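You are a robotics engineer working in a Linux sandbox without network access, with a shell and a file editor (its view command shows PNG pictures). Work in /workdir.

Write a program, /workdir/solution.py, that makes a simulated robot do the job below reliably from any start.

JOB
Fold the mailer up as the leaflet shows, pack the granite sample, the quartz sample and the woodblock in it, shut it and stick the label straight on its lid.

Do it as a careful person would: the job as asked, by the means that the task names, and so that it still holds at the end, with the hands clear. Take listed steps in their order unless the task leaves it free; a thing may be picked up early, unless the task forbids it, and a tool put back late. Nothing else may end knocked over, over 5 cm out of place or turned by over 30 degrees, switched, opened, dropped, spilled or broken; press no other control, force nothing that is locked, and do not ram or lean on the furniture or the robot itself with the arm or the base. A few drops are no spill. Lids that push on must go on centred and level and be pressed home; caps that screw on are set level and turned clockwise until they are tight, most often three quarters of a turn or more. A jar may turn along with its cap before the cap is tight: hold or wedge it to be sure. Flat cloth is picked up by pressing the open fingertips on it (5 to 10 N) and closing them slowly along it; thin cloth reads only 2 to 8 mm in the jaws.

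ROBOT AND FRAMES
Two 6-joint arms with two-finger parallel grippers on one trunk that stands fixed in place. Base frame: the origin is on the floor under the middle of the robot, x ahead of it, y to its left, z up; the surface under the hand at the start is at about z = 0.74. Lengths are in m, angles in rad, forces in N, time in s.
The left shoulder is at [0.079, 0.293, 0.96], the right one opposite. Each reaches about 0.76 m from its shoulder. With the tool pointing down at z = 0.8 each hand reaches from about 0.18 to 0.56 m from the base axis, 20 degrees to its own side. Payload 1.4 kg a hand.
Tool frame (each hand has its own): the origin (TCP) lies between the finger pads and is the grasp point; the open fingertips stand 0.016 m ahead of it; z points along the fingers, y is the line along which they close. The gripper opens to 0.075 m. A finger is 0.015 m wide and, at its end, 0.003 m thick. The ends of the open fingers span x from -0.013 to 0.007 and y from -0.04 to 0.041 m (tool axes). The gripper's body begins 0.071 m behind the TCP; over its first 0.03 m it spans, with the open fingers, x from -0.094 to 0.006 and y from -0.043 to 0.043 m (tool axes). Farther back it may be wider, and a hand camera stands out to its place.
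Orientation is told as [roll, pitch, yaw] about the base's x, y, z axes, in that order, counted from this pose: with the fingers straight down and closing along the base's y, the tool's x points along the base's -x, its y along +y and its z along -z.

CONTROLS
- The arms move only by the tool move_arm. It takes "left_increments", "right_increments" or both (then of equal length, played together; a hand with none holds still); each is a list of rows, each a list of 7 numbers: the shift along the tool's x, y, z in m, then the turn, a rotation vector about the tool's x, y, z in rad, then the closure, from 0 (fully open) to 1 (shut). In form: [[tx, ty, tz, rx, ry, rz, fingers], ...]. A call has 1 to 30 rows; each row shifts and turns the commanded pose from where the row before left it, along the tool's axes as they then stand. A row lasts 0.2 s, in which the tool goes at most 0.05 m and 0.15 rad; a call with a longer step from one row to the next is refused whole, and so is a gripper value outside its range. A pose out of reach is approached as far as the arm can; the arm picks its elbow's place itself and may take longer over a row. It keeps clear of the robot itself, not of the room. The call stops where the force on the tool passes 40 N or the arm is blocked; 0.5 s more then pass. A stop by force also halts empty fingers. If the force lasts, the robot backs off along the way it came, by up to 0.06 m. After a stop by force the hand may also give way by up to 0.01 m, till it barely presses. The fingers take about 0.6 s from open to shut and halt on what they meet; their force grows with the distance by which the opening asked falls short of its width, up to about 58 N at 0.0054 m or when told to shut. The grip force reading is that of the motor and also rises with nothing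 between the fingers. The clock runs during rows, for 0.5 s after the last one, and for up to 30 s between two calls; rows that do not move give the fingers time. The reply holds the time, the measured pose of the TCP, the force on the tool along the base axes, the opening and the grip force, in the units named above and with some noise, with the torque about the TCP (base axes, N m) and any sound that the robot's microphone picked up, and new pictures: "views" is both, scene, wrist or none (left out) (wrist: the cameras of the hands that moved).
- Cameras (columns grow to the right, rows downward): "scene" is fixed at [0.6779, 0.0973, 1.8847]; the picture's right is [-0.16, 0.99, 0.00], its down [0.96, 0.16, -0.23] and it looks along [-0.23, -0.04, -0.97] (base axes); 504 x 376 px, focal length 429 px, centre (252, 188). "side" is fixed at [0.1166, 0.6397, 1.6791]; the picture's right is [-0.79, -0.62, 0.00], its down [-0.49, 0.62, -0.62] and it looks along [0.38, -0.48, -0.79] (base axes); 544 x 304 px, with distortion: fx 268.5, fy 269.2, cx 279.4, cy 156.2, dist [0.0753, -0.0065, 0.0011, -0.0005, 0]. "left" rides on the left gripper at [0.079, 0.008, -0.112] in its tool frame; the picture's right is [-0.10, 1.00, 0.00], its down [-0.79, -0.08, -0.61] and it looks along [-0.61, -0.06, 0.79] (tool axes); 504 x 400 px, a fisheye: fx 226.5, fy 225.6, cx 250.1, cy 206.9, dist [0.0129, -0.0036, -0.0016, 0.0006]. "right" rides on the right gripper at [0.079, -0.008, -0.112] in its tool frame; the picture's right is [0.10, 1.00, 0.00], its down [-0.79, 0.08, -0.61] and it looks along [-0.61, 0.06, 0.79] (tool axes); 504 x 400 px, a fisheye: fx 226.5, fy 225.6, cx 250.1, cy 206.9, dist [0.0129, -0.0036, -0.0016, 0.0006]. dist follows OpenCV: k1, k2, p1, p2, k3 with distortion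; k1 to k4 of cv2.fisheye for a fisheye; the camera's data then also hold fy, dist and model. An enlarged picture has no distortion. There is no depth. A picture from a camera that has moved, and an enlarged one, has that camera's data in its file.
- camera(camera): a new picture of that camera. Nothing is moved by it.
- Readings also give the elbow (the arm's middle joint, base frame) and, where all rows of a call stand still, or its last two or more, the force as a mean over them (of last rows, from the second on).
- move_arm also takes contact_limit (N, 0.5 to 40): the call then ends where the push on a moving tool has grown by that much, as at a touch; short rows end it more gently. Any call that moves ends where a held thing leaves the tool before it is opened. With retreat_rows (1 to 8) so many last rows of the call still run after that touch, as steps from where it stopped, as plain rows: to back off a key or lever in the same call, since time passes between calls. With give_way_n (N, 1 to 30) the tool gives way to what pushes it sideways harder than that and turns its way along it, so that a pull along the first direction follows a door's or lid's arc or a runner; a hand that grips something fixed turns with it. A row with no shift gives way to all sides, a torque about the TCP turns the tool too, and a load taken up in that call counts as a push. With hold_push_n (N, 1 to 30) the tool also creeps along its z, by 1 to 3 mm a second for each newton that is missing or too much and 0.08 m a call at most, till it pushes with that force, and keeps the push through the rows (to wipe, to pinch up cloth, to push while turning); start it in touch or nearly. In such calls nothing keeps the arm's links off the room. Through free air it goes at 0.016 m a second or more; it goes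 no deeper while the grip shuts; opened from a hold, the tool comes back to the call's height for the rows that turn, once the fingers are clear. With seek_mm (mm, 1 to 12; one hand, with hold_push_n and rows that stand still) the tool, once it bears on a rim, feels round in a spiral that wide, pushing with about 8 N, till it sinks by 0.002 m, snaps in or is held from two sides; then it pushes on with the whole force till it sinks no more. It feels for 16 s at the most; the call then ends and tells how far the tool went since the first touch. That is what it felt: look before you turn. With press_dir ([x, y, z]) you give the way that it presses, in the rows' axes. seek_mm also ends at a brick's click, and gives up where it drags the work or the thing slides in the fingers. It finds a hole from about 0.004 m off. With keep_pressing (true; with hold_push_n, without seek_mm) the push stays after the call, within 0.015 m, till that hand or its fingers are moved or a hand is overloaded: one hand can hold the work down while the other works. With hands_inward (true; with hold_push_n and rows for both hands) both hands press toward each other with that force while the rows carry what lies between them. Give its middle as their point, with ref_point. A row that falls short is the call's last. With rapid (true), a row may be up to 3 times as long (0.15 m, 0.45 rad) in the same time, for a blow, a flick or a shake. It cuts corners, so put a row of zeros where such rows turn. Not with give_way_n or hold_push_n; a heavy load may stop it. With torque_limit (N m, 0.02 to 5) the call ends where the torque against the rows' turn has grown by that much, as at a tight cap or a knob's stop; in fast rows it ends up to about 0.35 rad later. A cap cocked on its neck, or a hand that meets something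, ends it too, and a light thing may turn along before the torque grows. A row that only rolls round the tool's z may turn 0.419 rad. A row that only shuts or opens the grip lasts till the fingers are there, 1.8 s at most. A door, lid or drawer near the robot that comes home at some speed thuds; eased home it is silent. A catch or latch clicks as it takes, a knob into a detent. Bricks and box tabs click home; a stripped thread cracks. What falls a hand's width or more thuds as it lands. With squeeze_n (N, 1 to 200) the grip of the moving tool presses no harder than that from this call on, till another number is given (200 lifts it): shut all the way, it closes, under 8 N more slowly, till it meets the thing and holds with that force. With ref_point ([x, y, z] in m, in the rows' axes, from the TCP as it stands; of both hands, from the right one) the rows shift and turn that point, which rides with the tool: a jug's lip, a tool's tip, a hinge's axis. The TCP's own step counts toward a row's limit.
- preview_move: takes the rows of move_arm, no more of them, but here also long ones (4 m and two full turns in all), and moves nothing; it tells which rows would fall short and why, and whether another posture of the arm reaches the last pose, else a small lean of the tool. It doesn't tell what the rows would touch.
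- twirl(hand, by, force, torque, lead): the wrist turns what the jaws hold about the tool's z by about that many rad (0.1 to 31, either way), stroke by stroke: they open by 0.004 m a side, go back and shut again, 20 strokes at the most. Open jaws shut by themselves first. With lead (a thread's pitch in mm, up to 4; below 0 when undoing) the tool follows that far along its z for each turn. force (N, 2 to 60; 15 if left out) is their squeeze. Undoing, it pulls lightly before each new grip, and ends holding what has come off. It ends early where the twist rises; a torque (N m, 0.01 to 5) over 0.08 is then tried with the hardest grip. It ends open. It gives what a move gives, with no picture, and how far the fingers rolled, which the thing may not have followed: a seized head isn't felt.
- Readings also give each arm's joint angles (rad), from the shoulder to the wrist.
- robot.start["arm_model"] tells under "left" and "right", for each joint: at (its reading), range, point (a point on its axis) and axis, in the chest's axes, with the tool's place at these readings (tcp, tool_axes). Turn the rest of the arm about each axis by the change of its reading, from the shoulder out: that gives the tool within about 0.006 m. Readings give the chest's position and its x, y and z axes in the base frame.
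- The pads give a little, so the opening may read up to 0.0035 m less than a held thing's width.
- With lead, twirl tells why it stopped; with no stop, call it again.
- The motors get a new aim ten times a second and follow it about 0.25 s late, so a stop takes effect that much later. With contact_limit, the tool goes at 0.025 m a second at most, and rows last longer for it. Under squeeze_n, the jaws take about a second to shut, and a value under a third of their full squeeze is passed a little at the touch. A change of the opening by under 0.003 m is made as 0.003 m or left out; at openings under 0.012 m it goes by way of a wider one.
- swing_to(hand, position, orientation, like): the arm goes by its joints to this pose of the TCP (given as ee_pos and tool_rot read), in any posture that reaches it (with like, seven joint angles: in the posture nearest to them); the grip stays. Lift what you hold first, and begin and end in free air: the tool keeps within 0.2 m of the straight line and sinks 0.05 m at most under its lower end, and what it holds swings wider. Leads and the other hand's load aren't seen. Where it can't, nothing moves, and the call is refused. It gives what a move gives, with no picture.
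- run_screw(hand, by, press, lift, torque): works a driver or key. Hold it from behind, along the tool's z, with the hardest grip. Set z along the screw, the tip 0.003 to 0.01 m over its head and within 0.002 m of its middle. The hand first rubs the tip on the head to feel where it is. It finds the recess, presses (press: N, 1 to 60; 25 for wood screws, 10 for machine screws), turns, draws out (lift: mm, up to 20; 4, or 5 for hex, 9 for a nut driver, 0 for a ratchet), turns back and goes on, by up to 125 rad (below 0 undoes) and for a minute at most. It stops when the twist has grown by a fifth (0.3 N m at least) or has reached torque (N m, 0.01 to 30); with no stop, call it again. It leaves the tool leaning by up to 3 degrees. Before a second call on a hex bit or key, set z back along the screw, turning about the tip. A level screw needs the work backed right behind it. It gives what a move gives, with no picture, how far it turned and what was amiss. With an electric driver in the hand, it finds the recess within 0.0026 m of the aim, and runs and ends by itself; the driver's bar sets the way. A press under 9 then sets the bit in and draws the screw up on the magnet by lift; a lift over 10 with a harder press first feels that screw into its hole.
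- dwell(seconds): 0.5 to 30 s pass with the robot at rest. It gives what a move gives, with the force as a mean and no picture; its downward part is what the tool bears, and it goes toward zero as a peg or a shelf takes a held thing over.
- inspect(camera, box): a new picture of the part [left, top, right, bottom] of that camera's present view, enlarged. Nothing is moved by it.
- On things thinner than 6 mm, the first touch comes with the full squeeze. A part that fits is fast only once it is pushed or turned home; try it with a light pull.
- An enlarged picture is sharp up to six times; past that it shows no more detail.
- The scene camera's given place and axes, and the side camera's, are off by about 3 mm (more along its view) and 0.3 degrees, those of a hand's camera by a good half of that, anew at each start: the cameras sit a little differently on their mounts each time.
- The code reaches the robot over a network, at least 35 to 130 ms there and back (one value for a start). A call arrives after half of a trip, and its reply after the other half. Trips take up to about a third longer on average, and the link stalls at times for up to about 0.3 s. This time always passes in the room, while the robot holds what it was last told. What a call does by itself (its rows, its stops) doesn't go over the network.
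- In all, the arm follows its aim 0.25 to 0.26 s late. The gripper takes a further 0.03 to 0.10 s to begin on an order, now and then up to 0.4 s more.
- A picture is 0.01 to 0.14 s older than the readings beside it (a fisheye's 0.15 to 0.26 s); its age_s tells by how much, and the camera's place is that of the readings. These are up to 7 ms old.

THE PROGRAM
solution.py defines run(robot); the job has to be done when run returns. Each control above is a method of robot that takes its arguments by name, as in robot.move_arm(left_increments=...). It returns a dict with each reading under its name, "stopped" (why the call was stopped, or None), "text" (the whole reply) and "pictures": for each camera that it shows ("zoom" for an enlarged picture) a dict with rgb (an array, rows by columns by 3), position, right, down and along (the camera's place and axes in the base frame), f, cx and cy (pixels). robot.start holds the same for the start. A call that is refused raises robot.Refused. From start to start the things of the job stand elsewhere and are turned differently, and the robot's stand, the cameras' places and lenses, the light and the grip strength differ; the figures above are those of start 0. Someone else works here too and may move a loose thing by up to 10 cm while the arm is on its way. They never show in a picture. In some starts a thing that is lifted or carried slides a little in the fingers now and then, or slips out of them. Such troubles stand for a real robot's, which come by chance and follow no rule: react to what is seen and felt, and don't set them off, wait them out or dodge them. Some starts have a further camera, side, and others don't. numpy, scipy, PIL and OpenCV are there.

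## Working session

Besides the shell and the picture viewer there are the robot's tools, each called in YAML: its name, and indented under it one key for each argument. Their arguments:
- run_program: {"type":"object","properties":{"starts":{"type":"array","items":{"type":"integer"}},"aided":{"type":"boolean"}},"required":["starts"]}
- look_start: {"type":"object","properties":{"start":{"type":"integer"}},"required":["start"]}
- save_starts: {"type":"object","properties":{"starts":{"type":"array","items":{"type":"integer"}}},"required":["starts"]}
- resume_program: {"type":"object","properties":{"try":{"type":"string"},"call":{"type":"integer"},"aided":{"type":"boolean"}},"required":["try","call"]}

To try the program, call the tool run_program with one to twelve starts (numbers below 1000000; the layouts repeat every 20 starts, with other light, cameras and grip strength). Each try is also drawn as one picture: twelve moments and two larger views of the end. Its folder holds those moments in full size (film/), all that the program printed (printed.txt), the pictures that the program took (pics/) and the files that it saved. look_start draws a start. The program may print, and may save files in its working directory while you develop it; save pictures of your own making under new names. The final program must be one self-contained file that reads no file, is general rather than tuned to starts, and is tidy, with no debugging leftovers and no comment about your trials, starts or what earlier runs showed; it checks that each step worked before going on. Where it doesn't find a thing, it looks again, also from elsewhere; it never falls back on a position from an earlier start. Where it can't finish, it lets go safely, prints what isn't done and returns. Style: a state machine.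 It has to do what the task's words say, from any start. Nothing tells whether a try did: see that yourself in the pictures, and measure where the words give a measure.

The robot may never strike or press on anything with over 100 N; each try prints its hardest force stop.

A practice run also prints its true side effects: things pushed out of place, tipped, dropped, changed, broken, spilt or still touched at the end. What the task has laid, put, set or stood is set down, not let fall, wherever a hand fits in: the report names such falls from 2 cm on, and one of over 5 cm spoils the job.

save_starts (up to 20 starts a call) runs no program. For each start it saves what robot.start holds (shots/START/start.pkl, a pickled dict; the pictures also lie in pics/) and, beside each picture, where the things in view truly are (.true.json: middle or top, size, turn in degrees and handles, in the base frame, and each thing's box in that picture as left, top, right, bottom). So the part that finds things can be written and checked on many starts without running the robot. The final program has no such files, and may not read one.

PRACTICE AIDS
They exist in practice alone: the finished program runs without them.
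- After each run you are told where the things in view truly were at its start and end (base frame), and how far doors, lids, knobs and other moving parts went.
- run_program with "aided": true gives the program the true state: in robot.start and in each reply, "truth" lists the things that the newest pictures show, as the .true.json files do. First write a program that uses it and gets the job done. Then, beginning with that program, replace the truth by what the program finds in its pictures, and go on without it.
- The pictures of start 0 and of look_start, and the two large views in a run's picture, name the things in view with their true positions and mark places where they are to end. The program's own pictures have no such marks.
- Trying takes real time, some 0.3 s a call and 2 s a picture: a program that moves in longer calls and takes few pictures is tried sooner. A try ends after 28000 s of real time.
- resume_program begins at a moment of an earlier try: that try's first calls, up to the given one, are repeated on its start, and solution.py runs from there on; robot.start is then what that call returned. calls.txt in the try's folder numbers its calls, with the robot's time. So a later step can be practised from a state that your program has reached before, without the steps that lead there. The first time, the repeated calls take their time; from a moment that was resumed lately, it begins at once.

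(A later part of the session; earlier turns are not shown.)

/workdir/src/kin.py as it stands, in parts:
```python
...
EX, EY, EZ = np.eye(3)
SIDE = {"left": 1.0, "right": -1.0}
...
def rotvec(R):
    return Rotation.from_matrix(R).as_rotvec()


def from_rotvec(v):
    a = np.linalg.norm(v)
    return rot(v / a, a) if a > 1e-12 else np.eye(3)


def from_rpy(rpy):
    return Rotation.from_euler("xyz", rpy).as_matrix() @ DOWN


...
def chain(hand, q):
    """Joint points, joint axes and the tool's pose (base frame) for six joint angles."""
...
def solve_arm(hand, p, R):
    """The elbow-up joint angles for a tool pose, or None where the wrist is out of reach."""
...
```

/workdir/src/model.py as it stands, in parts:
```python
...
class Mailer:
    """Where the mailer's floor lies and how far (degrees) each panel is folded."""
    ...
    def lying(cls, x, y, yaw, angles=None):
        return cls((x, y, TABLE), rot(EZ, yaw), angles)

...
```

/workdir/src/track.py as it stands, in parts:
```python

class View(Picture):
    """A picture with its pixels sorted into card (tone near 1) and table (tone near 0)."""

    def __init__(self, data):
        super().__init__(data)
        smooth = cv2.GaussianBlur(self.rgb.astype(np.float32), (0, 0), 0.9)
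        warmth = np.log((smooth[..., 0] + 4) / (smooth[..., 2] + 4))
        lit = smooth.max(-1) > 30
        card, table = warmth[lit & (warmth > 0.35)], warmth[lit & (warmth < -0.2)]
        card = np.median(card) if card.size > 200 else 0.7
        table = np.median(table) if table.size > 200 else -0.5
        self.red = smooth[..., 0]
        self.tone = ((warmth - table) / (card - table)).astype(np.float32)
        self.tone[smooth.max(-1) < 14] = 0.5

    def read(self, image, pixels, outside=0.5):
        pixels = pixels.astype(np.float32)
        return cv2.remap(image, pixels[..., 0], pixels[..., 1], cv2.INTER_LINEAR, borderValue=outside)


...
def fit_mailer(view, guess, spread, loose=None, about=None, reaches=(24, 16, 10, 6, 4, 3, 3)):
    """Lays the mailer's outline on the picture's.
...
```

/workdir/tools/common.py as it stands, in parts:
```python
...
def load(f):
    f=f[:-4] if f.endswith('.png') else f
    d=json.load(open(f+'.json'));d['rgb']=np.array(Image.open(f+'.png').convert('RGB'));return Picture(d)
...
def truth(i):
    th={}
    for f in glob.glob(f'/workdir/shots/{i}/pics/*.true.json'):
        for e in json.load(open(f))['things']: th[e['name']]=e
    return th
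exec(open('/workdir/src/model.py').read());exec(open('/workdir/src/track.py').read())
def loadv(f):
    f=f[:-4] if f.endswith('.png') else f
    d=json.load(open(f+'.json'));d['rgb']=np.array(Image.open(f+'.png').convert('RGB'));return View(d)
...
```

```bash
cd /workdir && python3 - <<'E'
s=open('src/track.py').read()
a=s.index("        lit = smooth");b=s.index("        self.red =")
s=s[:a]+'''        levels = np.arange(-0.7, 1.0, 0.01)
        counts = np.histogram(warmth[smooth.max(-1) > 35], np.r_[levels, 1.0])[0].astype(np.float32)
        counts = np.sqrt(cv2.GaussianBlur(counts[None], (0, 0), 4)[0] + 1)
        table = levels[15 + np.argmax(counts[15:75] * counts[88:148])]
'''+s[b:]
s=s.replace("(card - table))","WARMTH_GAP)").replace("\n\nclass View","\nWARMTH_GAP = 0.73\n\n\nclass View")
open('src/track.py','w').write(s)
E
cat > /tmp/t3.py <<'E'
exec(open('/workdir/tools/common.py').read())
D={}
for st in (2,17,3):
    T=pickle.load(open(f'/workdir/runs/015_start{st}/trace.pkl','rb'));m=truth(st)['mailer'];g=Mailer.lying(*m['centre'][:2],math.radians(m['yaw']))
    files=sorted(glob.glob(f'/workdir/runs/015_start{st}/pics/*.png'));files=[f for f in files if '/000_' not in f]
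    for t,f in zip([t for t in T if 'pic' in t],files):
        h=t['hand'];v=loadv(f);r=t['r'];p=np.array(r[h+'_ee_pos']);R=from_rpy(r[h+'_tool_rot']);tip=p+0.016*R[:,2]
        M,I,n=fit_mailer(v,g,[.008]*3+[.06]*3,about=tip)
        # true = Q*(read-about)+about+d  where seen mailer = inverse
        Q=g.R@M.R.T;d=g.p+Q@(tip-M.p)-tip
        q=np.delete(np.array(r[h+'_joint angles']),2);P,A,pk,Rk=chain(h,q)
        sd=np.sqrt(np.diag(np.linalg.inv(I+np.eye(6)*10)))
        D.setdefault((st,h),[]).append(dict(q=q,tip=tip,R=R,d=d,w=rotvec(Q),I=I,n=n,tag=t['tag'],f=t['aim'][h]['f'],aim=t['aim'][h],cmd=t['cmd'][h],F=np.array(r.get(h+'_mean force',r[h+'_wrist_force'])),file=f,cam=(R.T@(v.position-p),v.axes@R)))
        if st==2 and h=='left' or st==17 and h=='right': print(st,h[0],t['tag'],t['aim'][h]['f'],int(n),'d',np.round(d*1000,1),'w',np.round(np.degrees(rotvec(Q)),1),'sd',np.round([sd[:3].max()*1000,sd[3:].max()*57],1),'joint',np.round(np.degrees(np.linalg.solve(np.r_[np.cross(A,tip-P).T,A.T],np.r_[d,rotvec(Q)])),1),'fk',np.round((pk-p)*1000,1))
pickle.dump(D,open('/tmp/cal.pkl','wb'))
E
python3 /tmp/t3.py
```

```text
2 l free [0. 0. 0.] 339 d [-1.9  3.  -0.6] w [-1.4 -0.4  1. ] sd [0.4 0.1] joint [-0.8 -0.8  1.6 -1.5 -0.9  0.9] fk [-0.1  0.   0. ]
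2 l free [0. 0. 0.] 357 d [-2.1  1.3 -2.2] w [-1.1 -0.6  1.5] sd [0.3 0.1] joint [-0.6 -1.2  2.3 -2.  -0.9  1. ] fk [ 0.3  0.1 -0. ]
2 l free [0. 0. 0.] 288 d [-1.8  2.7 -3.4] w [-1.3  0.2  0.7] sd [0.5 0.1] joint [-0.5 -0.6  1.9 -1.8 -0.8  0.8] fk [-0.1 -0.3  0. ]
2 l free [0. 0. 0.] 388 d [-2.6  1.4 -1.8] w [-1.1 -0.1  1.1] sd [0.3 0.1] joint [-0.4 -0.5  1.7 -1.8 -0.5  1. ] fk [ 0.5 -0.5  0.3]
2 l free [0. 0. 0.] 347 d [-3.1  1.5 -2.5] w [-1.4 -0.7  1.3] sd [0.4 0.1] joint [-0.6 -1.1  2.1 -1.8 -1.   0.9] fk [0.2 0.2 0.1]
2 l free [0. 0. 0.] 374 d [-1.8  1.7 -2.2] w [-0.7 -0.1  1.6] sd [0.3 0.1] joint [-0.5 -1.1  2.5 -2.2 -0.5  1.2] fk [0.5 0.  0.2]
2 l free [0. 0. 0.] 324 d [-2.9  0.6 -3.1] w [-1.1 -0.2  1.6] sd [0.5 0.1] joint [-0.3 -0.8  1.9 -1.8 -0.6  1.4] fk [-0.4 -0.2  0. ]
2 l free [0. 0. 0.] 312 d [-1.3  0.6 -2.1] w [-0.8 -0.7  1.7] sd [0.3 0.1] joint [-0.6 -0.9  1.8 -2.1 -0.7  1.1] fk [ 0.3 -0.4 -0.2]
2 l free [0. 0. 0.] 316 d [-0.9  2.6 -3.5] w [-0.9 -0.1  1.6] sd [0.7 0.2] joint [-0.6 -2.1  4.8 -3.3 -0.7  1.1] fk [-0.1 -0.6  0.6]
2 l free [0. 0. 0.] 317 d [-2.3  2.4 -0.2] w [-1.1 -0.2  1.2] sd [0.4 0.1] joint [-0.7 -0.8  1.8 -1.6 -0.8  0.9] fk [ 0.1 -0.3 -0.1]
2 l free [0. 0. 0.] 338 d [-2.6  1.4 -0.7] w [-1.3 -0.2  0.9] sd [0.4 0.1] joint [-0.5 -0.7  1.6 -1.6 -0.8  0.9] fk [ 0.   0.5 -0.3]
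2 l free [0. 0. 0.] 393 d [-2.2  2.2 -2.2] w [-1.5 -0.5  1.3] sd [0.2 0.1] joint [-0.7 -0.8  1.7 -1.7 -0.8  1. ] fk [ 0.2 -0.3  0.1]
2 l over [0. 0. 0.] 364 d [-1.7  2.3 -2.2] w [-1.1 -0.3  1.5] sd [0.2 0.1] joint [-0.6 -0.7  1.9 -1.9 -0.7  1. ] fk [-0.4 -0.1 -0.4]
2 l press [ 0.  0. -3.] 330 d [-1.9  1.7 -2. ] w [-1.1 -0.3  1.4] sd [0.2 0.1] joint [-0.5 -0.7  1.9 -2.  -0.7  1. ] fk [0.4 0.1 0.1]
2 l press [  0.   0. -10.] 328 d [-1.1  2.  -1.5] w [-1.2 -0.5  1.5] sd [0.2 0.1] joint [-0.6 -0.8  1.9 -2.  -0.6  1. ] fk [-0.2 -0.2  0. ]
2 l press [  0.   0. -22.] 325 d [-0.7  1.5 -0.6] w [-1.3 -0.6  1.6] sd [0.2 0.1] joint [-0.6 -1.   1.9 -2.1 -0.7  1.1] fk [ 0.1 -0.5 -0.3]
2 l press [  6.   0. -22.] 330 d [-3.3  0.1 -0.9] w [-1.4 -0.2  1.3] sd [0.2 0.1] joint [-0.4 -0.9  2.  -1.8 -1.   1.1] fk [-0.4  0.  -0.3]
2 l press [ -6.   0. -22.] 327 d [5.8 0.7 0.8] w [-1.5 -1.6  1.8] sd [0.2 0.1] joint [-0.9 -0.9  1.5 -2.6 -0.4  1.1] fk [0.1 0.1 0.1]
2 l press [  0.   6. -22.] 325 d [ 2.2 -3.5  0.8] w [-2.  -1.1  1.4] sd [0.2 0.1] joint [-0.4 -1.   1.5 -2.4 -1.1  1.2] fk [-0.7  0.1 -0.6]
2 l press [  0.  -6. -22.] 327 d [ 0.1  4.5 -0.7] w [-0.8 -0.6  1.7] sd [0.2 0.1] joint [-0.9 -0.9  1.9 -1.9 -0.3  0.9] fk [-0.1  0.5 -0.2]
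2 l press [ 0.  0. -3.] 329 d [-1.7  2.1 -2.1] w [-1.1 -0.3  1.5] sd [0.2 0.1] joint [-0.6 -0.7  1.9 -2.  -0.7  1. ] fk [-0.1 -0.5 -0.4]
2 l over [0. 0. 0.] 384 d [-2.   2.3 -2.5] w [-1.1 -0.3  1.6] sd [0.2 0.1] joint [-0.6 -0.7  2.  -2.  -0.6  1.1] fk [ 0.5 -0.1 -0.1]
17 r free [0. 0. 0.] 367 d [ 6.  -5.8  1.3] w [-1.9 -1.1  0.3] sd [0.4 0.1] joint [-0.2  0.3 -0.6  0.5  2.1 -0.9] fk [-0.3 -0.   0.4]
17 r free [0. 0. 0.] 279 d [ 4.1 -3.7  1.1] w [-2.1 -1.   0. ] sd [0.5 0.2] joint [ 0.2  0.5 -1.   1.2  2.1 -0.5] fk [ 0.1  0.  -0.2]
17 r free [0. 0. 0.] 313 d [ 2.8 -1.2  0.1] w [-2.4 -0.9  0.5] sd [0.3 0.1] joint [ 0.6  1.3 -2.3  1.8  2.4 -0.2] fk [ 0.1 -0.4  0.3]
17 r free [0. 0. 0.] 369 d [ 4.7 -4.5  2. ] w [-1.9 -1.   0.2] sd [0.3 0.1] joint [ 0.   0.4 -0.7  0.5  2.  -0.7] fk [-0.  -0.2 -0.2]
17 r free [0. 0. 0.] 256 d [ 2.3 -3.4 -2.3] w [-2.2 -0.8  0.2] sd [0.4 0.1] joint [ 0.3  1.  -1.8  1.4  2.2 -0.5] fk [0.1 0.3 0.5]
17 r free [0. 0. 0.] 315 d [ 4.2 -2.5 -1.1] w [-2.4 -0.7  0.4] sd [0.2 0.1] joint [ 0.4  1.9 -3.6  2.4  2.4 -0.2] fk [-0.1  0.   0.3]
17 r free [0. 0. 0.] 318 d [ 3.8 -5.6 -1.8] w [-2.2 -0.7 -0.1] sd [0.5 0.1] joint [ 0.   0.4 -0.7  0.9  2.1 -0.6] fk [-0.2 -0.  -0.2]
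17 r free [0. 0. 0.] 281 d [ 4.6 -4.6  0.3] w [-2.1 -1.2 -0.3] sd [0.6 0.1] joint [ 0.1  0.5 -0.9  1.2  2.1 -0.7] fk [ 0.1 -0.1 -0.1]
17 r free [0. 0. 0.] 352 d [ 4.  -3.9 -1.9] w [-2.2 -1.1  0.6] sd [0.4 0.1] joint [ 0.3  0.8 -1.4  1.   2.4 -0.3] fk [0.5 0.1 0.5]
17 r free [0. 0. 0.] 372 d [ 5.2 -4.5  1. ] w [-2.  -1.2  0.1] sd [0.3 0.1] joint [-0.1  0.7 -0.9  0.7  2.  -0.8] fk [ 0.1 -0.5 -0. ]
17 r free [0. 0. 0.] 344 d [ 3.6 -2.9 -1.3] w [-2.3 -0.5 -0.1] sd [0.3 0.1] joint [ 0.3  1.2 -2.4  2.   2.2 -0.4] fk [ 0.1  0.2 -0.1]
17 r free [0. 0. 0.] 360 d [ 4.6 -4.7  0.8] w [-2.  -0.8 -0.2] sd [0.3 0.1] joint [ 0.   0.5 -1.   1.1  2.  -0.6] fk [0.  0.3 0.4]
17 r over [0. 0. 0.] 351 d [ 4.  -3.  -0.1] w [-2.2 -0.7  0.4] sd [0.2 0.1] joint [ 0.3  1.  -1.9  1.5  2.2 -0.4] fk [-0.1 -0.1 -0.1]
17 r press [ 0.  0. -3.] 333 d [ 4.2 -3.4  0.2] w [-2.2 -0.8  0.3] sd [0.2 0.1] joint [ 0.3  0.8 -1.7  1.4  2.2 -0.4] fk [ 0.1  0.1 -0.4]
17 r press [  0.   0. -10.] 335 d [ 4.8 -3.   1.3] w [-2.1 -0.9  0.3] sd [0.2 0.1] joint [ 0.3  0.7 -1.7  1.4  2.2 -0.4] fk [-0.1  0.3  0.2]
17 r press [  0.   0. -22.] 330 d [ 5.8 -2.3  3.3] w [-1.9 -1.1  0.2] sd [0.2 0.1] joint [ 0.2  0.5 -1.8  1.5  2.1 -0.3] fk [ 0.   0.  -0.1]
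17 r press [  6.   0. -22.] 333 d [ 3.1 -1.3  3. ] w [-1.9 -0.7  0.5] sd [0.2 0.1] joint [ 0.4  0.5 -1.7  1.7  1.9 -0.3] fk [0.2 0.3 0.3]
17 r press [ -6.   0. -22.] 333 d [12.4 -3.   4.9] w [-1.7 -2.1 -0.1] sd [0.2 0.1] joint [-0.1  0.4 -2.1  0.9  2.6 -0.4] fk [0.1 0.3 0.5]
17 r press [  0.   6. -22.] 335 d [ 7.1 -6.7  2.9] w [-2.4 -1.1 -0. ] sd [0.2 0.1] joint [-0.1  0.5 -1.7  1.7  2.6 -0.5] fk [-0.7  0.  -0.4]
17 r press [  0.  -6. -22.] 334 d [8.1 2.8 5. ] w [-1.1 -1.6  0.4] sd [0.2 0.1] joint [ 0.5  0.5 -2.2  1.   1.8 -0.1] fk [ 0.2 -0.3 -0.1]
17 r press [ 0.  0. -3.] 334 d [ 4.2 -2.9  0.4] w [-2.2 -0.8  0.4] sd [0.2 0.1] joint [ 0.3  0.9 -1.8  1.5  2.2 -0.4] fk [ 0.5 -0.1  0.3]
17 r over [0. 0. 0.] 363 d [ 4.1 -3.3 -0.5] w [-2.2 -0.6  0.3] sd [0.2 0.1] joint [ 0.3  1.1 -1.9  1.5  2.2 -0.4] fk [-0.3  0.3 -0.1]
```

```bash
cd /workdir && cat > /tmp/t4.py <<'E'
exec(open('/workdir/tools/common.py').read())
D=pickle.load(open('/tmp/cal.pkl','rb'))
def sk(v): return np.array([[0,-v[2],v[1]],[v[2],0,-v[0]],[-v[1],v[0],0]])
def rows(st,h,e,use):
    P,A,p,R=chain(h,e['q']);tip=e['tip'];m=truth(st)['mailer'];c=np.array(m['centre'])
    Jq=np.r_[np.cross(A,tip-P).T,A.T]
    camp=p+R@e['cam'][0]
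    Jc=np.block([[R,-sk(tip-camp)@R],[np.zeros((3,3)),R]])
    Jb=-np.array([np.r_[EX,0,0,0],np.r_[EY,0,0,0],np.r_[np.cross(EZ,tip-c),EZ]]).T
    tau=Jq[:3].T@e['F']*(e['tag']=='press')
    # gravity-like torque: 1 kg at wrist, 1kg at elbow
    gt=np.array([np.cross(A[j],P[5]-P[j])@-EZ for j in range(6)])*(np.arange(6)<4)
    return Jq,Jc,Jb,Jq*tau,Jq*gt
for use in ('q','qc','qcf','qcfg'):
    keys=list(D);n=len(keys)*12+9+12;H=np.zeros((n,n));b=np.zeros(n);L=[]
    pri=np.r_[np.tile(np.r_[[.03]*6,[.0015 if 'c' in use else 1e-6]*3,[.003 if 'c' in use else 1e-6]*3],len(keys)),np.tile([.0004,.0004,.005],3),[.05 if 'f' in use else 1e-7]*6,[.1 if 'g' in use else 1e-7]*6]
    for i,(st,h) in enumerate(keys):
        for e in D[st,h]:
            if e['n']<100 or ('f' not in use and e['tag']=='press'): continue
            Jq,Jc,Jb,Jf,Jg=rows(st,h,e,use);J=np.zeros((6,n));J[:,i*12:i*12+6]=Jq;J[:,i*12+6:i*12+12]=Jc;k=72+3*(i//2);J[:,k:k+3]=Jb;J[:,81:87]=Jf;J[:,87:]=Jg
            y=np.r_[e['d'],e['w']];W=np.linalg.inv(np.linalg.inv(e['I']+np.eye(6)*10)+np.diag([.0005**2]*3+[.002**2]*3));H+=J.T@W@J;b+=J.T@W@y;L.append((J,y,e['tag']))
    x=np.linalg.solve(H+np.diag(1/pri**2),b)
    for tag in ('free','press'):
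        r=np.array([y-J@x for J,y,t in L if (t=='press')==(tag=='press')])
        if len(r): print(use,tag,len(r),'rms',np.round(r.std(0)*np.r_[[1000]*3,[57]*3],2),'max',np.round(abs(r).max(0)*np.r_[[1000]*3,[57]*3],1))
    if use in('qcf','qcfg'):
        for i,k in enumerate(keys): print(k,np.round(np.degrees(x[i*12:i*12+6]),1),np.round(x[i*12+6:i*12+9]*1000,1),np.round(np.degrees(x[i*12+9:i*12+12]),2))
        print('flex',x[81:87],'grav',x[87:])
# compliance: q_cmd - q vs tau
X=[]
for (st,h),es in D.items():
    for e in es:
        qc=solve_arm(h,*e['cmd']);P,A,p,R=chain(h,e['q']);tau=np.cross(A,e['tip']-P)@(-e['F'])*(e['tag']=='press');X.append(np.r_[qc-e['q'],tau,e['tag']=='press'])
X=np.array(X);f=X[:,-1]==0
print('free q err mean',np.degrees(X[f,:6].mean(0)),'sd',np.degrees(X[f,:6].std(0)))
for j in range(6):
    a=np.polyfit(X[~f,6+j],X[~f,j],1);print(j,'K',round(1/a[0],1),'res',np.degrees(np.std(X[~f,j]-np.polyval(a,X[~f,6+j]))).round(2))
for e in D[17,'right'][12:]: print(e['f'],np.round(-e['F'],1),np.round((e['tip']-e['aim']['p'])*1000,1),np.round((e['tip']+e['d']-e['aim']['p'])*1000,1))
E
python3 /tmp/t4.py
```

```text
q free 83 rms [1.21 1.57 1.1  0.19 0.19 0.14] max [4.1 6.6 5.7 0.7 0.7 0.3]
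qc free 83 rms [0.99 1.32 0.93 0.17 0.18 0.14] max [4.  5.8 4.5 0.6 0.8 0.4]
qcf free 83 rms [1.04 1.3  0.99 0.16 0.18 0.14] max [4.2 5.8 3.8 0.5 0.9 0.4]
qcf press 48 rms [1.02 0.81 0.92 0.14 0.18 0.11] max [2.2 2.2 2.8 0.4 0.4 0.3]
(2, 'left') [-0.8  0.1  0.7 -1.2 -0.9  1.2] [ 1.8  0.5 -0.1] [-0.19 -0.32 -0.02]
(2, 'right') [ 0.7  0.3  0.2 -2.4  0.2 -2.4] [ 2.9 -0.2 -2.3] [ 0.12 -0.2  -0.03]
(17, 'left') [-0.6 -0.5  1.6 -2.7 -2.3  0. ] [ 2.  -0.4 -2.3] [-0.03  0.04  0.  ]
(17, 'right') [ 0.1  0.3 -0.2  0.5  2.3 -0. ] [-2.  -0.4 -0.6] [-0.05  0.17  0.01]
(3, 'left') [-0.2  0.9 -1.4  4.1  3.4 -3. ] [-0.7 -2.7 -1.8] [-0.04  0.7   0.13]
(3, 'right') [0.5 0.1 0.3 0.2 1.  1.6] [ 1.3 -1.2 -2.8] [-0.09 -0.05  0.05]
flex [0.0026 0.0007 0.0013 0.0071 0.0079 0.0126] grav [0. 0. 0. 0. 0. 0.]
qcfg free 83 rms [1.03 1.28 1.   0.15 0.17 0.14] max [4.4 5.8 3.7 0.5 1.  0.4]
qcfg press 48 rms [1.01 0.81 0.92 0.13 0.17 0.11] max [2.1 2.1 2.8 0.4 0.4 0.3]
(2, 'left') [-0.7 -0.4  0.8 -1.1 -0.8  1.2] [1.6 0.5 1.1] [-0.14 -0.32 -0.02]
(2, 'right') [ 0.7 -0.1  0.4 -2.4  0.3 -2.5] [ 2.9 -0.2 -1.4] [ 0.06 -0.17 -0.03]
(17, 'left') [-0.6 -0.9  1.7 -2.6 -2.3  0. ] [ 2.  -0.4 -1.3] [0.01 0.03 0.01]
(17, 'right') [ 0.1 -0.1 -0.1  0.5  2.3 -0.1] [-1.8 -0.4  0.2] [-0.01  0.16  0.01]
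(3, 'left') [-0.2  0.5 -1.4  4.2  3.4 -3. ] [-0.5 -2.7 -0.9] [-0.07  0.7   0.14]
(3, 'right') [ 0.5 -0.2  0.4  0.2  1.   1.6] [ 1.5 -1.4 -2.1] [-0.08 -0.03  0.05]
flex [0.0026 0.0007 0.0012 0.0072 0.0079 0.0127] grav [ 0.      0.0103 -0.0102  0.0899  0.      0.    ]
free q err mean [-0.0028 -0.037   0.0257 -0.0022 -0.0004  0.0059] sd [0.1753 0.5053 0.6175 0.452  0.2347 0.2068]
0 K 90.6 res 0.14
1 K 77.0 res 0.35
2 K 82.5 res 0.47
3 K 10.9 res 1.14
4 K 10.2 res 0.55
5 K 10.5 res 0.15
[0. 0. 0.] [0.3 0.4 0.2] [-0.2  1.8  1.7] [ 3.8 -1.2  1.7]
[ 0.  0. -3.] [ 0.3 -0.3 -3.2] [-0.7  1.7  1.6] [ 3.5 -1.7  1.8]
[  0.   0. -10.] [ -0.6  -0.3 -10.2] [-1.2  1.5  0.2] [ 3.6 -1.6  1.6]
[  0.   0. -22.] [ -0.3  -0.6 -21.8] [-2.3  1.3 -1.9] [ 3.5 -1.1  1.5]
[  6.   0. -22.] [  6.1  -0.6 -21.6] [ 0.4  0.1 -1.6] [ 3.5 -1.2  1.5]
[ -6.   0. -22.] [ -6.8  -1.  -20.5] [-8.7  1.6 -3.4] [ 3.7 -1.5  1.5]
[  0.   6. -22.] [  1.    5.2 -21.1] [-3.3  5.2 -1.4] [ 3.8 -1.5  1.5]
[  0.  -6. -22.] [  0.6  -5.8 -20.5] [-4.4 -4.  -3.4] [ 3.8 -1.2  1.6]
[ 0.  0. -3.] [-0.1  0.1 -5.9] [-0.5  1.8  1.1] [ 3.7 -1.1  1.5]
[0. 0. 0.] [-0.5  0.2  0.5] [-2.6  0.5 -6.9] [ 1.5 -2.9 -7.4]
```

```bash
cd /workdir && cat >> /tmp/t4.py <<'E'
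print()
i=0
for (st,h) in keys:
    for e in D[st,h]:
        if e['n']<100: print('low',e['file'],e['n']);continue
        J,y,t=L[i];i+=1;r=y-J@x
        if abs(r[:3]).max()>0.0024:
            P,A,p,R=chain(h,e['q']);Jq=np.r_[np.cross(A,e['tip']-P).T,A.T]
            print(e['file'][-25:],t,e['n'],np.round(r[:3]*1000,1),np.round(np.degrees(r[3:]),1),'q',np.round(np.degrees(e['q'])),'dq',np.round(np.degrees(np.linalg.solve(Jq,r)),1))
E
python3 /tmp/t4.py | tail -16
```

```text
[  6.   0. -22.] [  6.1  -0.6 -21.6] [ 0.4  0.1 -1.6] [ 3.5 -1.2  1.5]
[ -6.   0. -22.] [ -6.8  -1.  -20.5] [-8.7  1.6 -3.4] [ 3.7 -1.5  1.5]
[  0.   6. -22.] [  1.    5.2 -21.1] [-3.3  5.2 -1.4] [ 3.8 -1.5  1.5]
[  0.  -6. -22.] [  0.6  -5.8 -20.5] [-4.4 -4.  -3.4] [ 3.8 -1.2  1.6]
[ 0.  0. -3.] [-0.1  0.1 -5.9] [-0.5  1.8  1.1] [ 3.7 -1.1  1.5]
[0. 0. 0.] [-0.5  0.2  0.5] [-2.6  0.5 -6.9] [ 1.5 -2.9 -7.4]

low /workdir/runs/015_start3/pics/006_left.png 23.0
_start3/pics/008_left.png free 270.0 [ 1.1 -5.8  0. ] [-0.1 -0.3  0. ] q [ 28.  53.  61.  74. 104.  35.] dq [ 0.6  0.7 -1.4  0.5 -0.1  0.6]
_start3/pics/018_left.png free 391.0 [ 1.1  2.3 -3. ] [ 0.4 -0.1 -0.1] q [ 57.  41.  90.  34. 118.  50.] dq [-0.2  0.2  0.4 -0.6  0.3 -0.4]
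_start3/pics/021_left.png free 331.0 [ 2.8  2.9 -3.7] [ 0.1  0.2 -0.4] q [ 48.  37.  93.  19.  91. -11.] dq [-0.6  0.4  0.1 -0.3 -0.6 -0.8]
_start3/pics/023_left.png free 358.0 [ 4.2 -1.7 -1.8] [-0.1  0.4  0.1] q [ 22.  60.  47.  71.  70. -41.] dq [-0.1  2.4 -4.1  2.  -0.3 -0. ]
_start3/pics/026_left.png free 266.0 [-0.6 -3.6 -0.2] [0.1 0.1 0.2] q [27. 56. 56. 61. 97. 45.] dq [ 0.4  0.5 -0.9  0.6  0.1  0.6]
_start3/pics/030_left.png free 287.0 [ 4.4 -5.1  3.7] [-0.5 -1.  -0.2] q [31. 58. 62. 34. 85. 24.] dq [ 0.3  0.3 -1.1 -0.3  0.1  0.1]
_start3/pics/044_left.png press 300.0 [0.3 2.1 2.8] [ 0.4 -0.1  0.2] q [33. 63. 60. 48. 92. 13.] dq [-0.1 -0.4  0.   0.5  0.3  0.1]
_start3/pics/047_left.png press 301.0 [0.9 0.9 2.6] [ 0.1 -0.2  0.2] q [33. 63. 60. 48. 93. 12.] dq [-0.1 -0.3 -0.1  0.3  0.2  0.1]
```

```bash
cd /workdir && cat > /tmp/t5.py <<'E'
exec(open('/workdir/tools/common.py').read())
D=pickle.load(open('/tmp/cal.pkl','rb'))
for e in D[3,'left'][:14]:
    P,A,p,R=chain('left',e['q']);Jq=np.r_[np.cross(A,e['tip']-P).T,A.T]
    print(int(e['n']),np.round(np.degrees(e['q'])),'d',np.round(e['d']*1000,1),'w',np.round(np.degrees(e['w']),1),'tool d',np.round(R.T@e['d']*1000,1),np.round(np.degrees(R.T@e['w']),1),'dq',np.round(np.degrees(np.linalg.solve(Jq,np.r_[e['d'],e['w']])),1),np.round((e['tip']-e['aim']['p'])*1000))
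E
python3 /tmp/t5.py
```

```text
262 [ 35.  28. 113.  26.  80.  44.] d [ 2.3 13.3 -5.3] w [ 5.3  0.8 -2.5] tool d [-3.8 13.9  1.6] [-5.3  0.8  2.6] dq [-0.1  2.3 -3.9  5.9  3.2 -3.4] [1. 1. 2.]
23 [33. 71. 35. 65. 75. 25.] d [ 3.9  1.4 -1.8] w [2.3 0.9 1.4] tool d [-3.6  2.4  1.2] [-2.2  0.8 -1.7] dq [  0.1   5.4 -10.8   7.    1.7   1.3] [ 2. -3.  8.]
270 [ 28.  53.  61.  74. 104.  35.] d [1.  7.  5.1] w [ 4.4  2.7 -3.5] tool d [-1.8  8.  -3. ] [-4.6  1.1  4.1] dq [ 0.6  4.4 -7.9  7.3  3.  -2.5] [ 1. -2. -2.]
243 [31. 67. 43. 58. 88. 17.] d [-1.9 14.7 -4. ] w [ 5.5  1.7 -2.4] tool d [ 5.8 14.1  1.6] [-4.4  3.2  3.1] dq [ 0.1  5.  -9.5  8.8  3.3 -3.1] [-2.  2. -2.]
299 [ 38.  23. 127.  14. 115.  12.] d [ 2.7 13.8  2.6] w [ 6.4  1.9 -1.9] tool d [ 2.7 14.   1.5] [-3.8  3.   4.9] dq [-0.2  2.1 -3.3  5.2  3.1 -3.4] [ 2. -1. -1.]
244 [ 23.   9. 140.   3.  79. -45.] d [ 2.6 12.3 -6.9] w [ 5.6  1.5 -1.4] tool d [13.1  5.4  2.3] [0.7 5.3 2.6] dq [ 0.   2.6 -3.2  4.9  3.3 -3.4] [-2.  0. -2.]
391 [ 57.  41.  90.  34. 118.  50.] d [ 8.  16.4 -2.6] w [ 6.9 -0.1 -2. ] tool d [-4.4 16.4  7.3] [-4.9 -0.   5.3] dq [-0.6  2.6 -3.9  5.2  3.  -4. ] [1. 1. 1.]
331 [ 48.  37.  93.  19.  91. -11.] d [ 7.8 17.5 -9.5] w [ 6.6 -0.3 -1.4] tool d [14.7 14.9  4.3] [-2.3  5.2  3.7] dq [-0.6  2.5 -3.7  5.8  2.9 -4.1] [ 0. -1.  1.]
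358 [ 22.  60.  47.  71.  70. -41.] d [ 1.1 12.1 -2.7] w [ 4.7  1.6 -3.1] tool d [10.4  6.6 -1.5] [-0.   5.5  1.9] dq [  0.2   5.6 -10.2   9.    3.6  -3.2] [-2.  1. -2.]
266 [27. 56. 56. 61. 97. 45.] d [-2.3  9.5 -1.1] w [ 5.   2.5 -2.8] tool d [-0.6  9.7  1.3] [-5.   0.8  3.6] dq [ 0.5  4.6 -8.5  8.1  3.  -2.7] [1. 0. 2.]
302 [ 34.  68.  35.  74. 100.   8.] d [-2.4 15.3  1.8] w [ 5.4  2.1 -2.9] tool d [ 8.7 12.9 -0.2] [-3.8  3.6  3.9] dq [ 0.1  5.1 -9.6  8.6  3.2 -3. ] [ 1. -0. -1.]
287 [31. 58. 62. 34. 85. 24.] d [ 4.2  7.7 -3.8] w [ 5.3  0.3 -1.8] tool d [-1.9  9.1  2.5] [-4.2  1.7  3.3] dq [ 0.4  3.7 -7.7  7.3  3.3 -3.2] [ 5. -3.  2.]
273 [33. 61. 58. 50. 92. 13.] d [ 0.2 13.9 -1.2] w [ 5.6  1.7 -2.6] tool d [ 4.6 13.2  0.3] [-4.1  3.5  3.4] dq [ 0.1  3.9 -7.4  7.8  3.3 -3.1] [ 2. -1.  2.]
296 [33. 62. 60. 48. 92. 13.] d [ 0.6 13.6 -0. ] w [ 5.5  1.6 -2.7] tool d [ 4.  13.  -0.7] [-4.1  3.4  3.5] dq [ 0.1  3.7 -7.3  7.9  3.3 -3.2] [ 1. -1.  2.]
```

```bash
cd /workdir && cat > /tmp/t6.py <<'E'
exec(open('/workdir/tools/common.py').read())
import matplotlib
E
python3 /tmp/t6.py 2>&1 | tail -1; cat > /tmp/t6.py <<'E'
exec(open('/workdir/tools/common.py').read())
for st in (2,17,3):
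    T=pickle.load(open(f'/workdir/runs/015_start{st}/trace.pkl','rb'))
    for h in SIDE:
        X=[]
        for a,b in zip(T,T[1:]):
            if b.get('hand')==h and b['tag']=='free':
                qb=solve_arm(h,*b['cmd'][h]);(pa,Ra),(pb,Rb)=a['cmd'][h],b['cmd'][h]
                q9=solve_arm(h,pb+(pa-pb)*0.15,Rb@from_rotvec(0.15*rotvec(Rb.T@Ra)))
                X.append(np.r_[np.degrees(qb-q9),np.degrees(qb-np.delete(b['r'][h+'_joint angles'],2))])
        X=np.array(X)
        print(st,h)
        for j in (0,1,2,3):
            o=np.argsort(X[:,j]);print('  J%d'%(j+1),' '.join('%.1f:%.2f'%(X[i,j],X[i,6+j]) for i in o))
E
python3 /tmp/t6.py | head -20
```

```text
ModuleNotFoundError: No module named 'matplotlib'
2 left
  J1 -3.8:0.03 -3.0:0.02 -2.6:-0.14 -1.2:0.06 -0.8:-0.10 0.8:0.18 1.3:0.19 1.8:-0.14 1.8:0.13 2.4:0.35 4.6:-0.04 4.9:0.14
  J2 -2.9:0.04 -2.8:0.09 -2.3:-0.74 -2.0:-0.59 -0.4:-0.12 0.8:0.10 1.6:0.26 2.4:0.49 3.7:0.43 4.1:0.28 6.8:0.22 7.5:-0.15
  J3 -15.4:1.24 -6.8:-0.16 -5.8:-0.69 -3.0:-0.05 -2.2:-0.59 0.0:-0.28 0.1:-0.20 2.1:0.08 3.5:0.25 3.9:-0.15 4.6:-0.15 5.1:0.39
  J4 -8.5:-0.28 -5.9:-0.22 -5.0:0.07 -2.9:-0.06 -2.4:0.15 -1.3:0.22 -1.3:0.06 0.9:0.71 2.2:0.38 4.2:0.49 7.3:-1.03 7.5:0.16
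2 right
  J1 -1.3:-0.15 -1.0:0.00 -0.9:-0.15 -0.7:-0.06 -0.5:-0.14 0.2:0.29 0.2:0.19 1.3:0.29 1.4:0.16 1.9:0.07 4.4:0.34 7.2:0.39
  J2 -3.1:-0.12 -2.5:-0.75 -2.2:-0.56 -1.5:-0.19 0.1:-0.27 1.2:0.20 2.8:0.51 4.2:0.46 6.0:0.81 6.0:0.50 9.0:0.19 9.2:0.81
  J3 -17.4:-0.83 -11.1:-1.03 -10.8:-0.72 -8.0:-0.26 -7.6:-0.40 -4.0:-0.67 -0.6:-0.14 0.7:0.47 3.6:0.36 3.9:-0.02 4.4:0.92 5.6:-0.09
  J4 -4.3:0.51 -3.3:-0.12 -3.2:0.31 0.2:0.27 0.2:0.55 0.7:0.00 3.0:0.19 3.3:-0.25 3.9:0.23 5.3:0.87 7.2:0.81 7.3:0.33
17 left
  J1 -2.7:-0.13 -2.3:-0.36 -2.3:-0.03 -0.8:-0.15 -0.4:-0.22 0.3:-0.01 0.3:0.01 2.1:0.04 2.8:-0.09 3.1:-0.01 3.4:0.11 5.2:0.13
  J2 -2.4:-0.39 -1.2:-0.38 -1.0:-0.33 -0.3:-0.24 1.3:-0.10 1.7:0.60 2.5:-0.08 3.0:0.31 3.5:0.54 4.0:-0.02 7.9:0.43 14.3:0.19
  J3 -21.2:-0.10 -13.6:-0.50 -8.1:0.30 -6.8:-0.70 -4.7:-0.39 -2.7:0.22 -1.8:-0.81 -1.6:0.31 1.7:0.16 2.6:0.37 3.0:-0.01 5.7:-0.02
  J4 -7.5:0.03 -3.3:-0.03 -0.8:-0.65 -0.4:0.11 3.0:0.51 4.5:-0.51 4.9:-0.21 4.9:-0.22 5.4:-0.20 5.9:-0.26 7.6:0.35 8.0:0.25
17 right
  J1 -3.2:-0.14 -3.0:-0.22 -0.9:-0.35 -0.4:-0.05 -0.3:-0.18 0.1:-0.08 0.3:-0.25 1.0:0.05 1.7:-0.10 2.6:0.07 2.9:0.04 7.9:-0.14
  J2 -5.9:-0.64 -3.1:-0.51 -0.9:-0.49 -0.8:-0.55 -0.6:-0.76 0.4:0.16 1.4:-0.02 2.9:0.33 4.8:-0.05 4.9:0.24 6.9:-0.17 10.3:-0.01
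  J3 -12.1:0.48 -10.4:-0.41 -9.2:0.72 -8.7:0.25 -5.2:0.05 -0.5:0.16 0.1:0.25 1.1:0.59 2.3:0.13 4.3:0.59 5.4:0.47 8.0:0.49
  J4 -6.7:-0.79 -3.7:-0.22 -2.7:-0.58 -2.0:-0.39 -0.7:-0.18 0.0:0.01 1.8:-0.37 2.3:0.24 4.6:-0.13 5.9:0.03 6.8:-0.61 7.5:0.50
```

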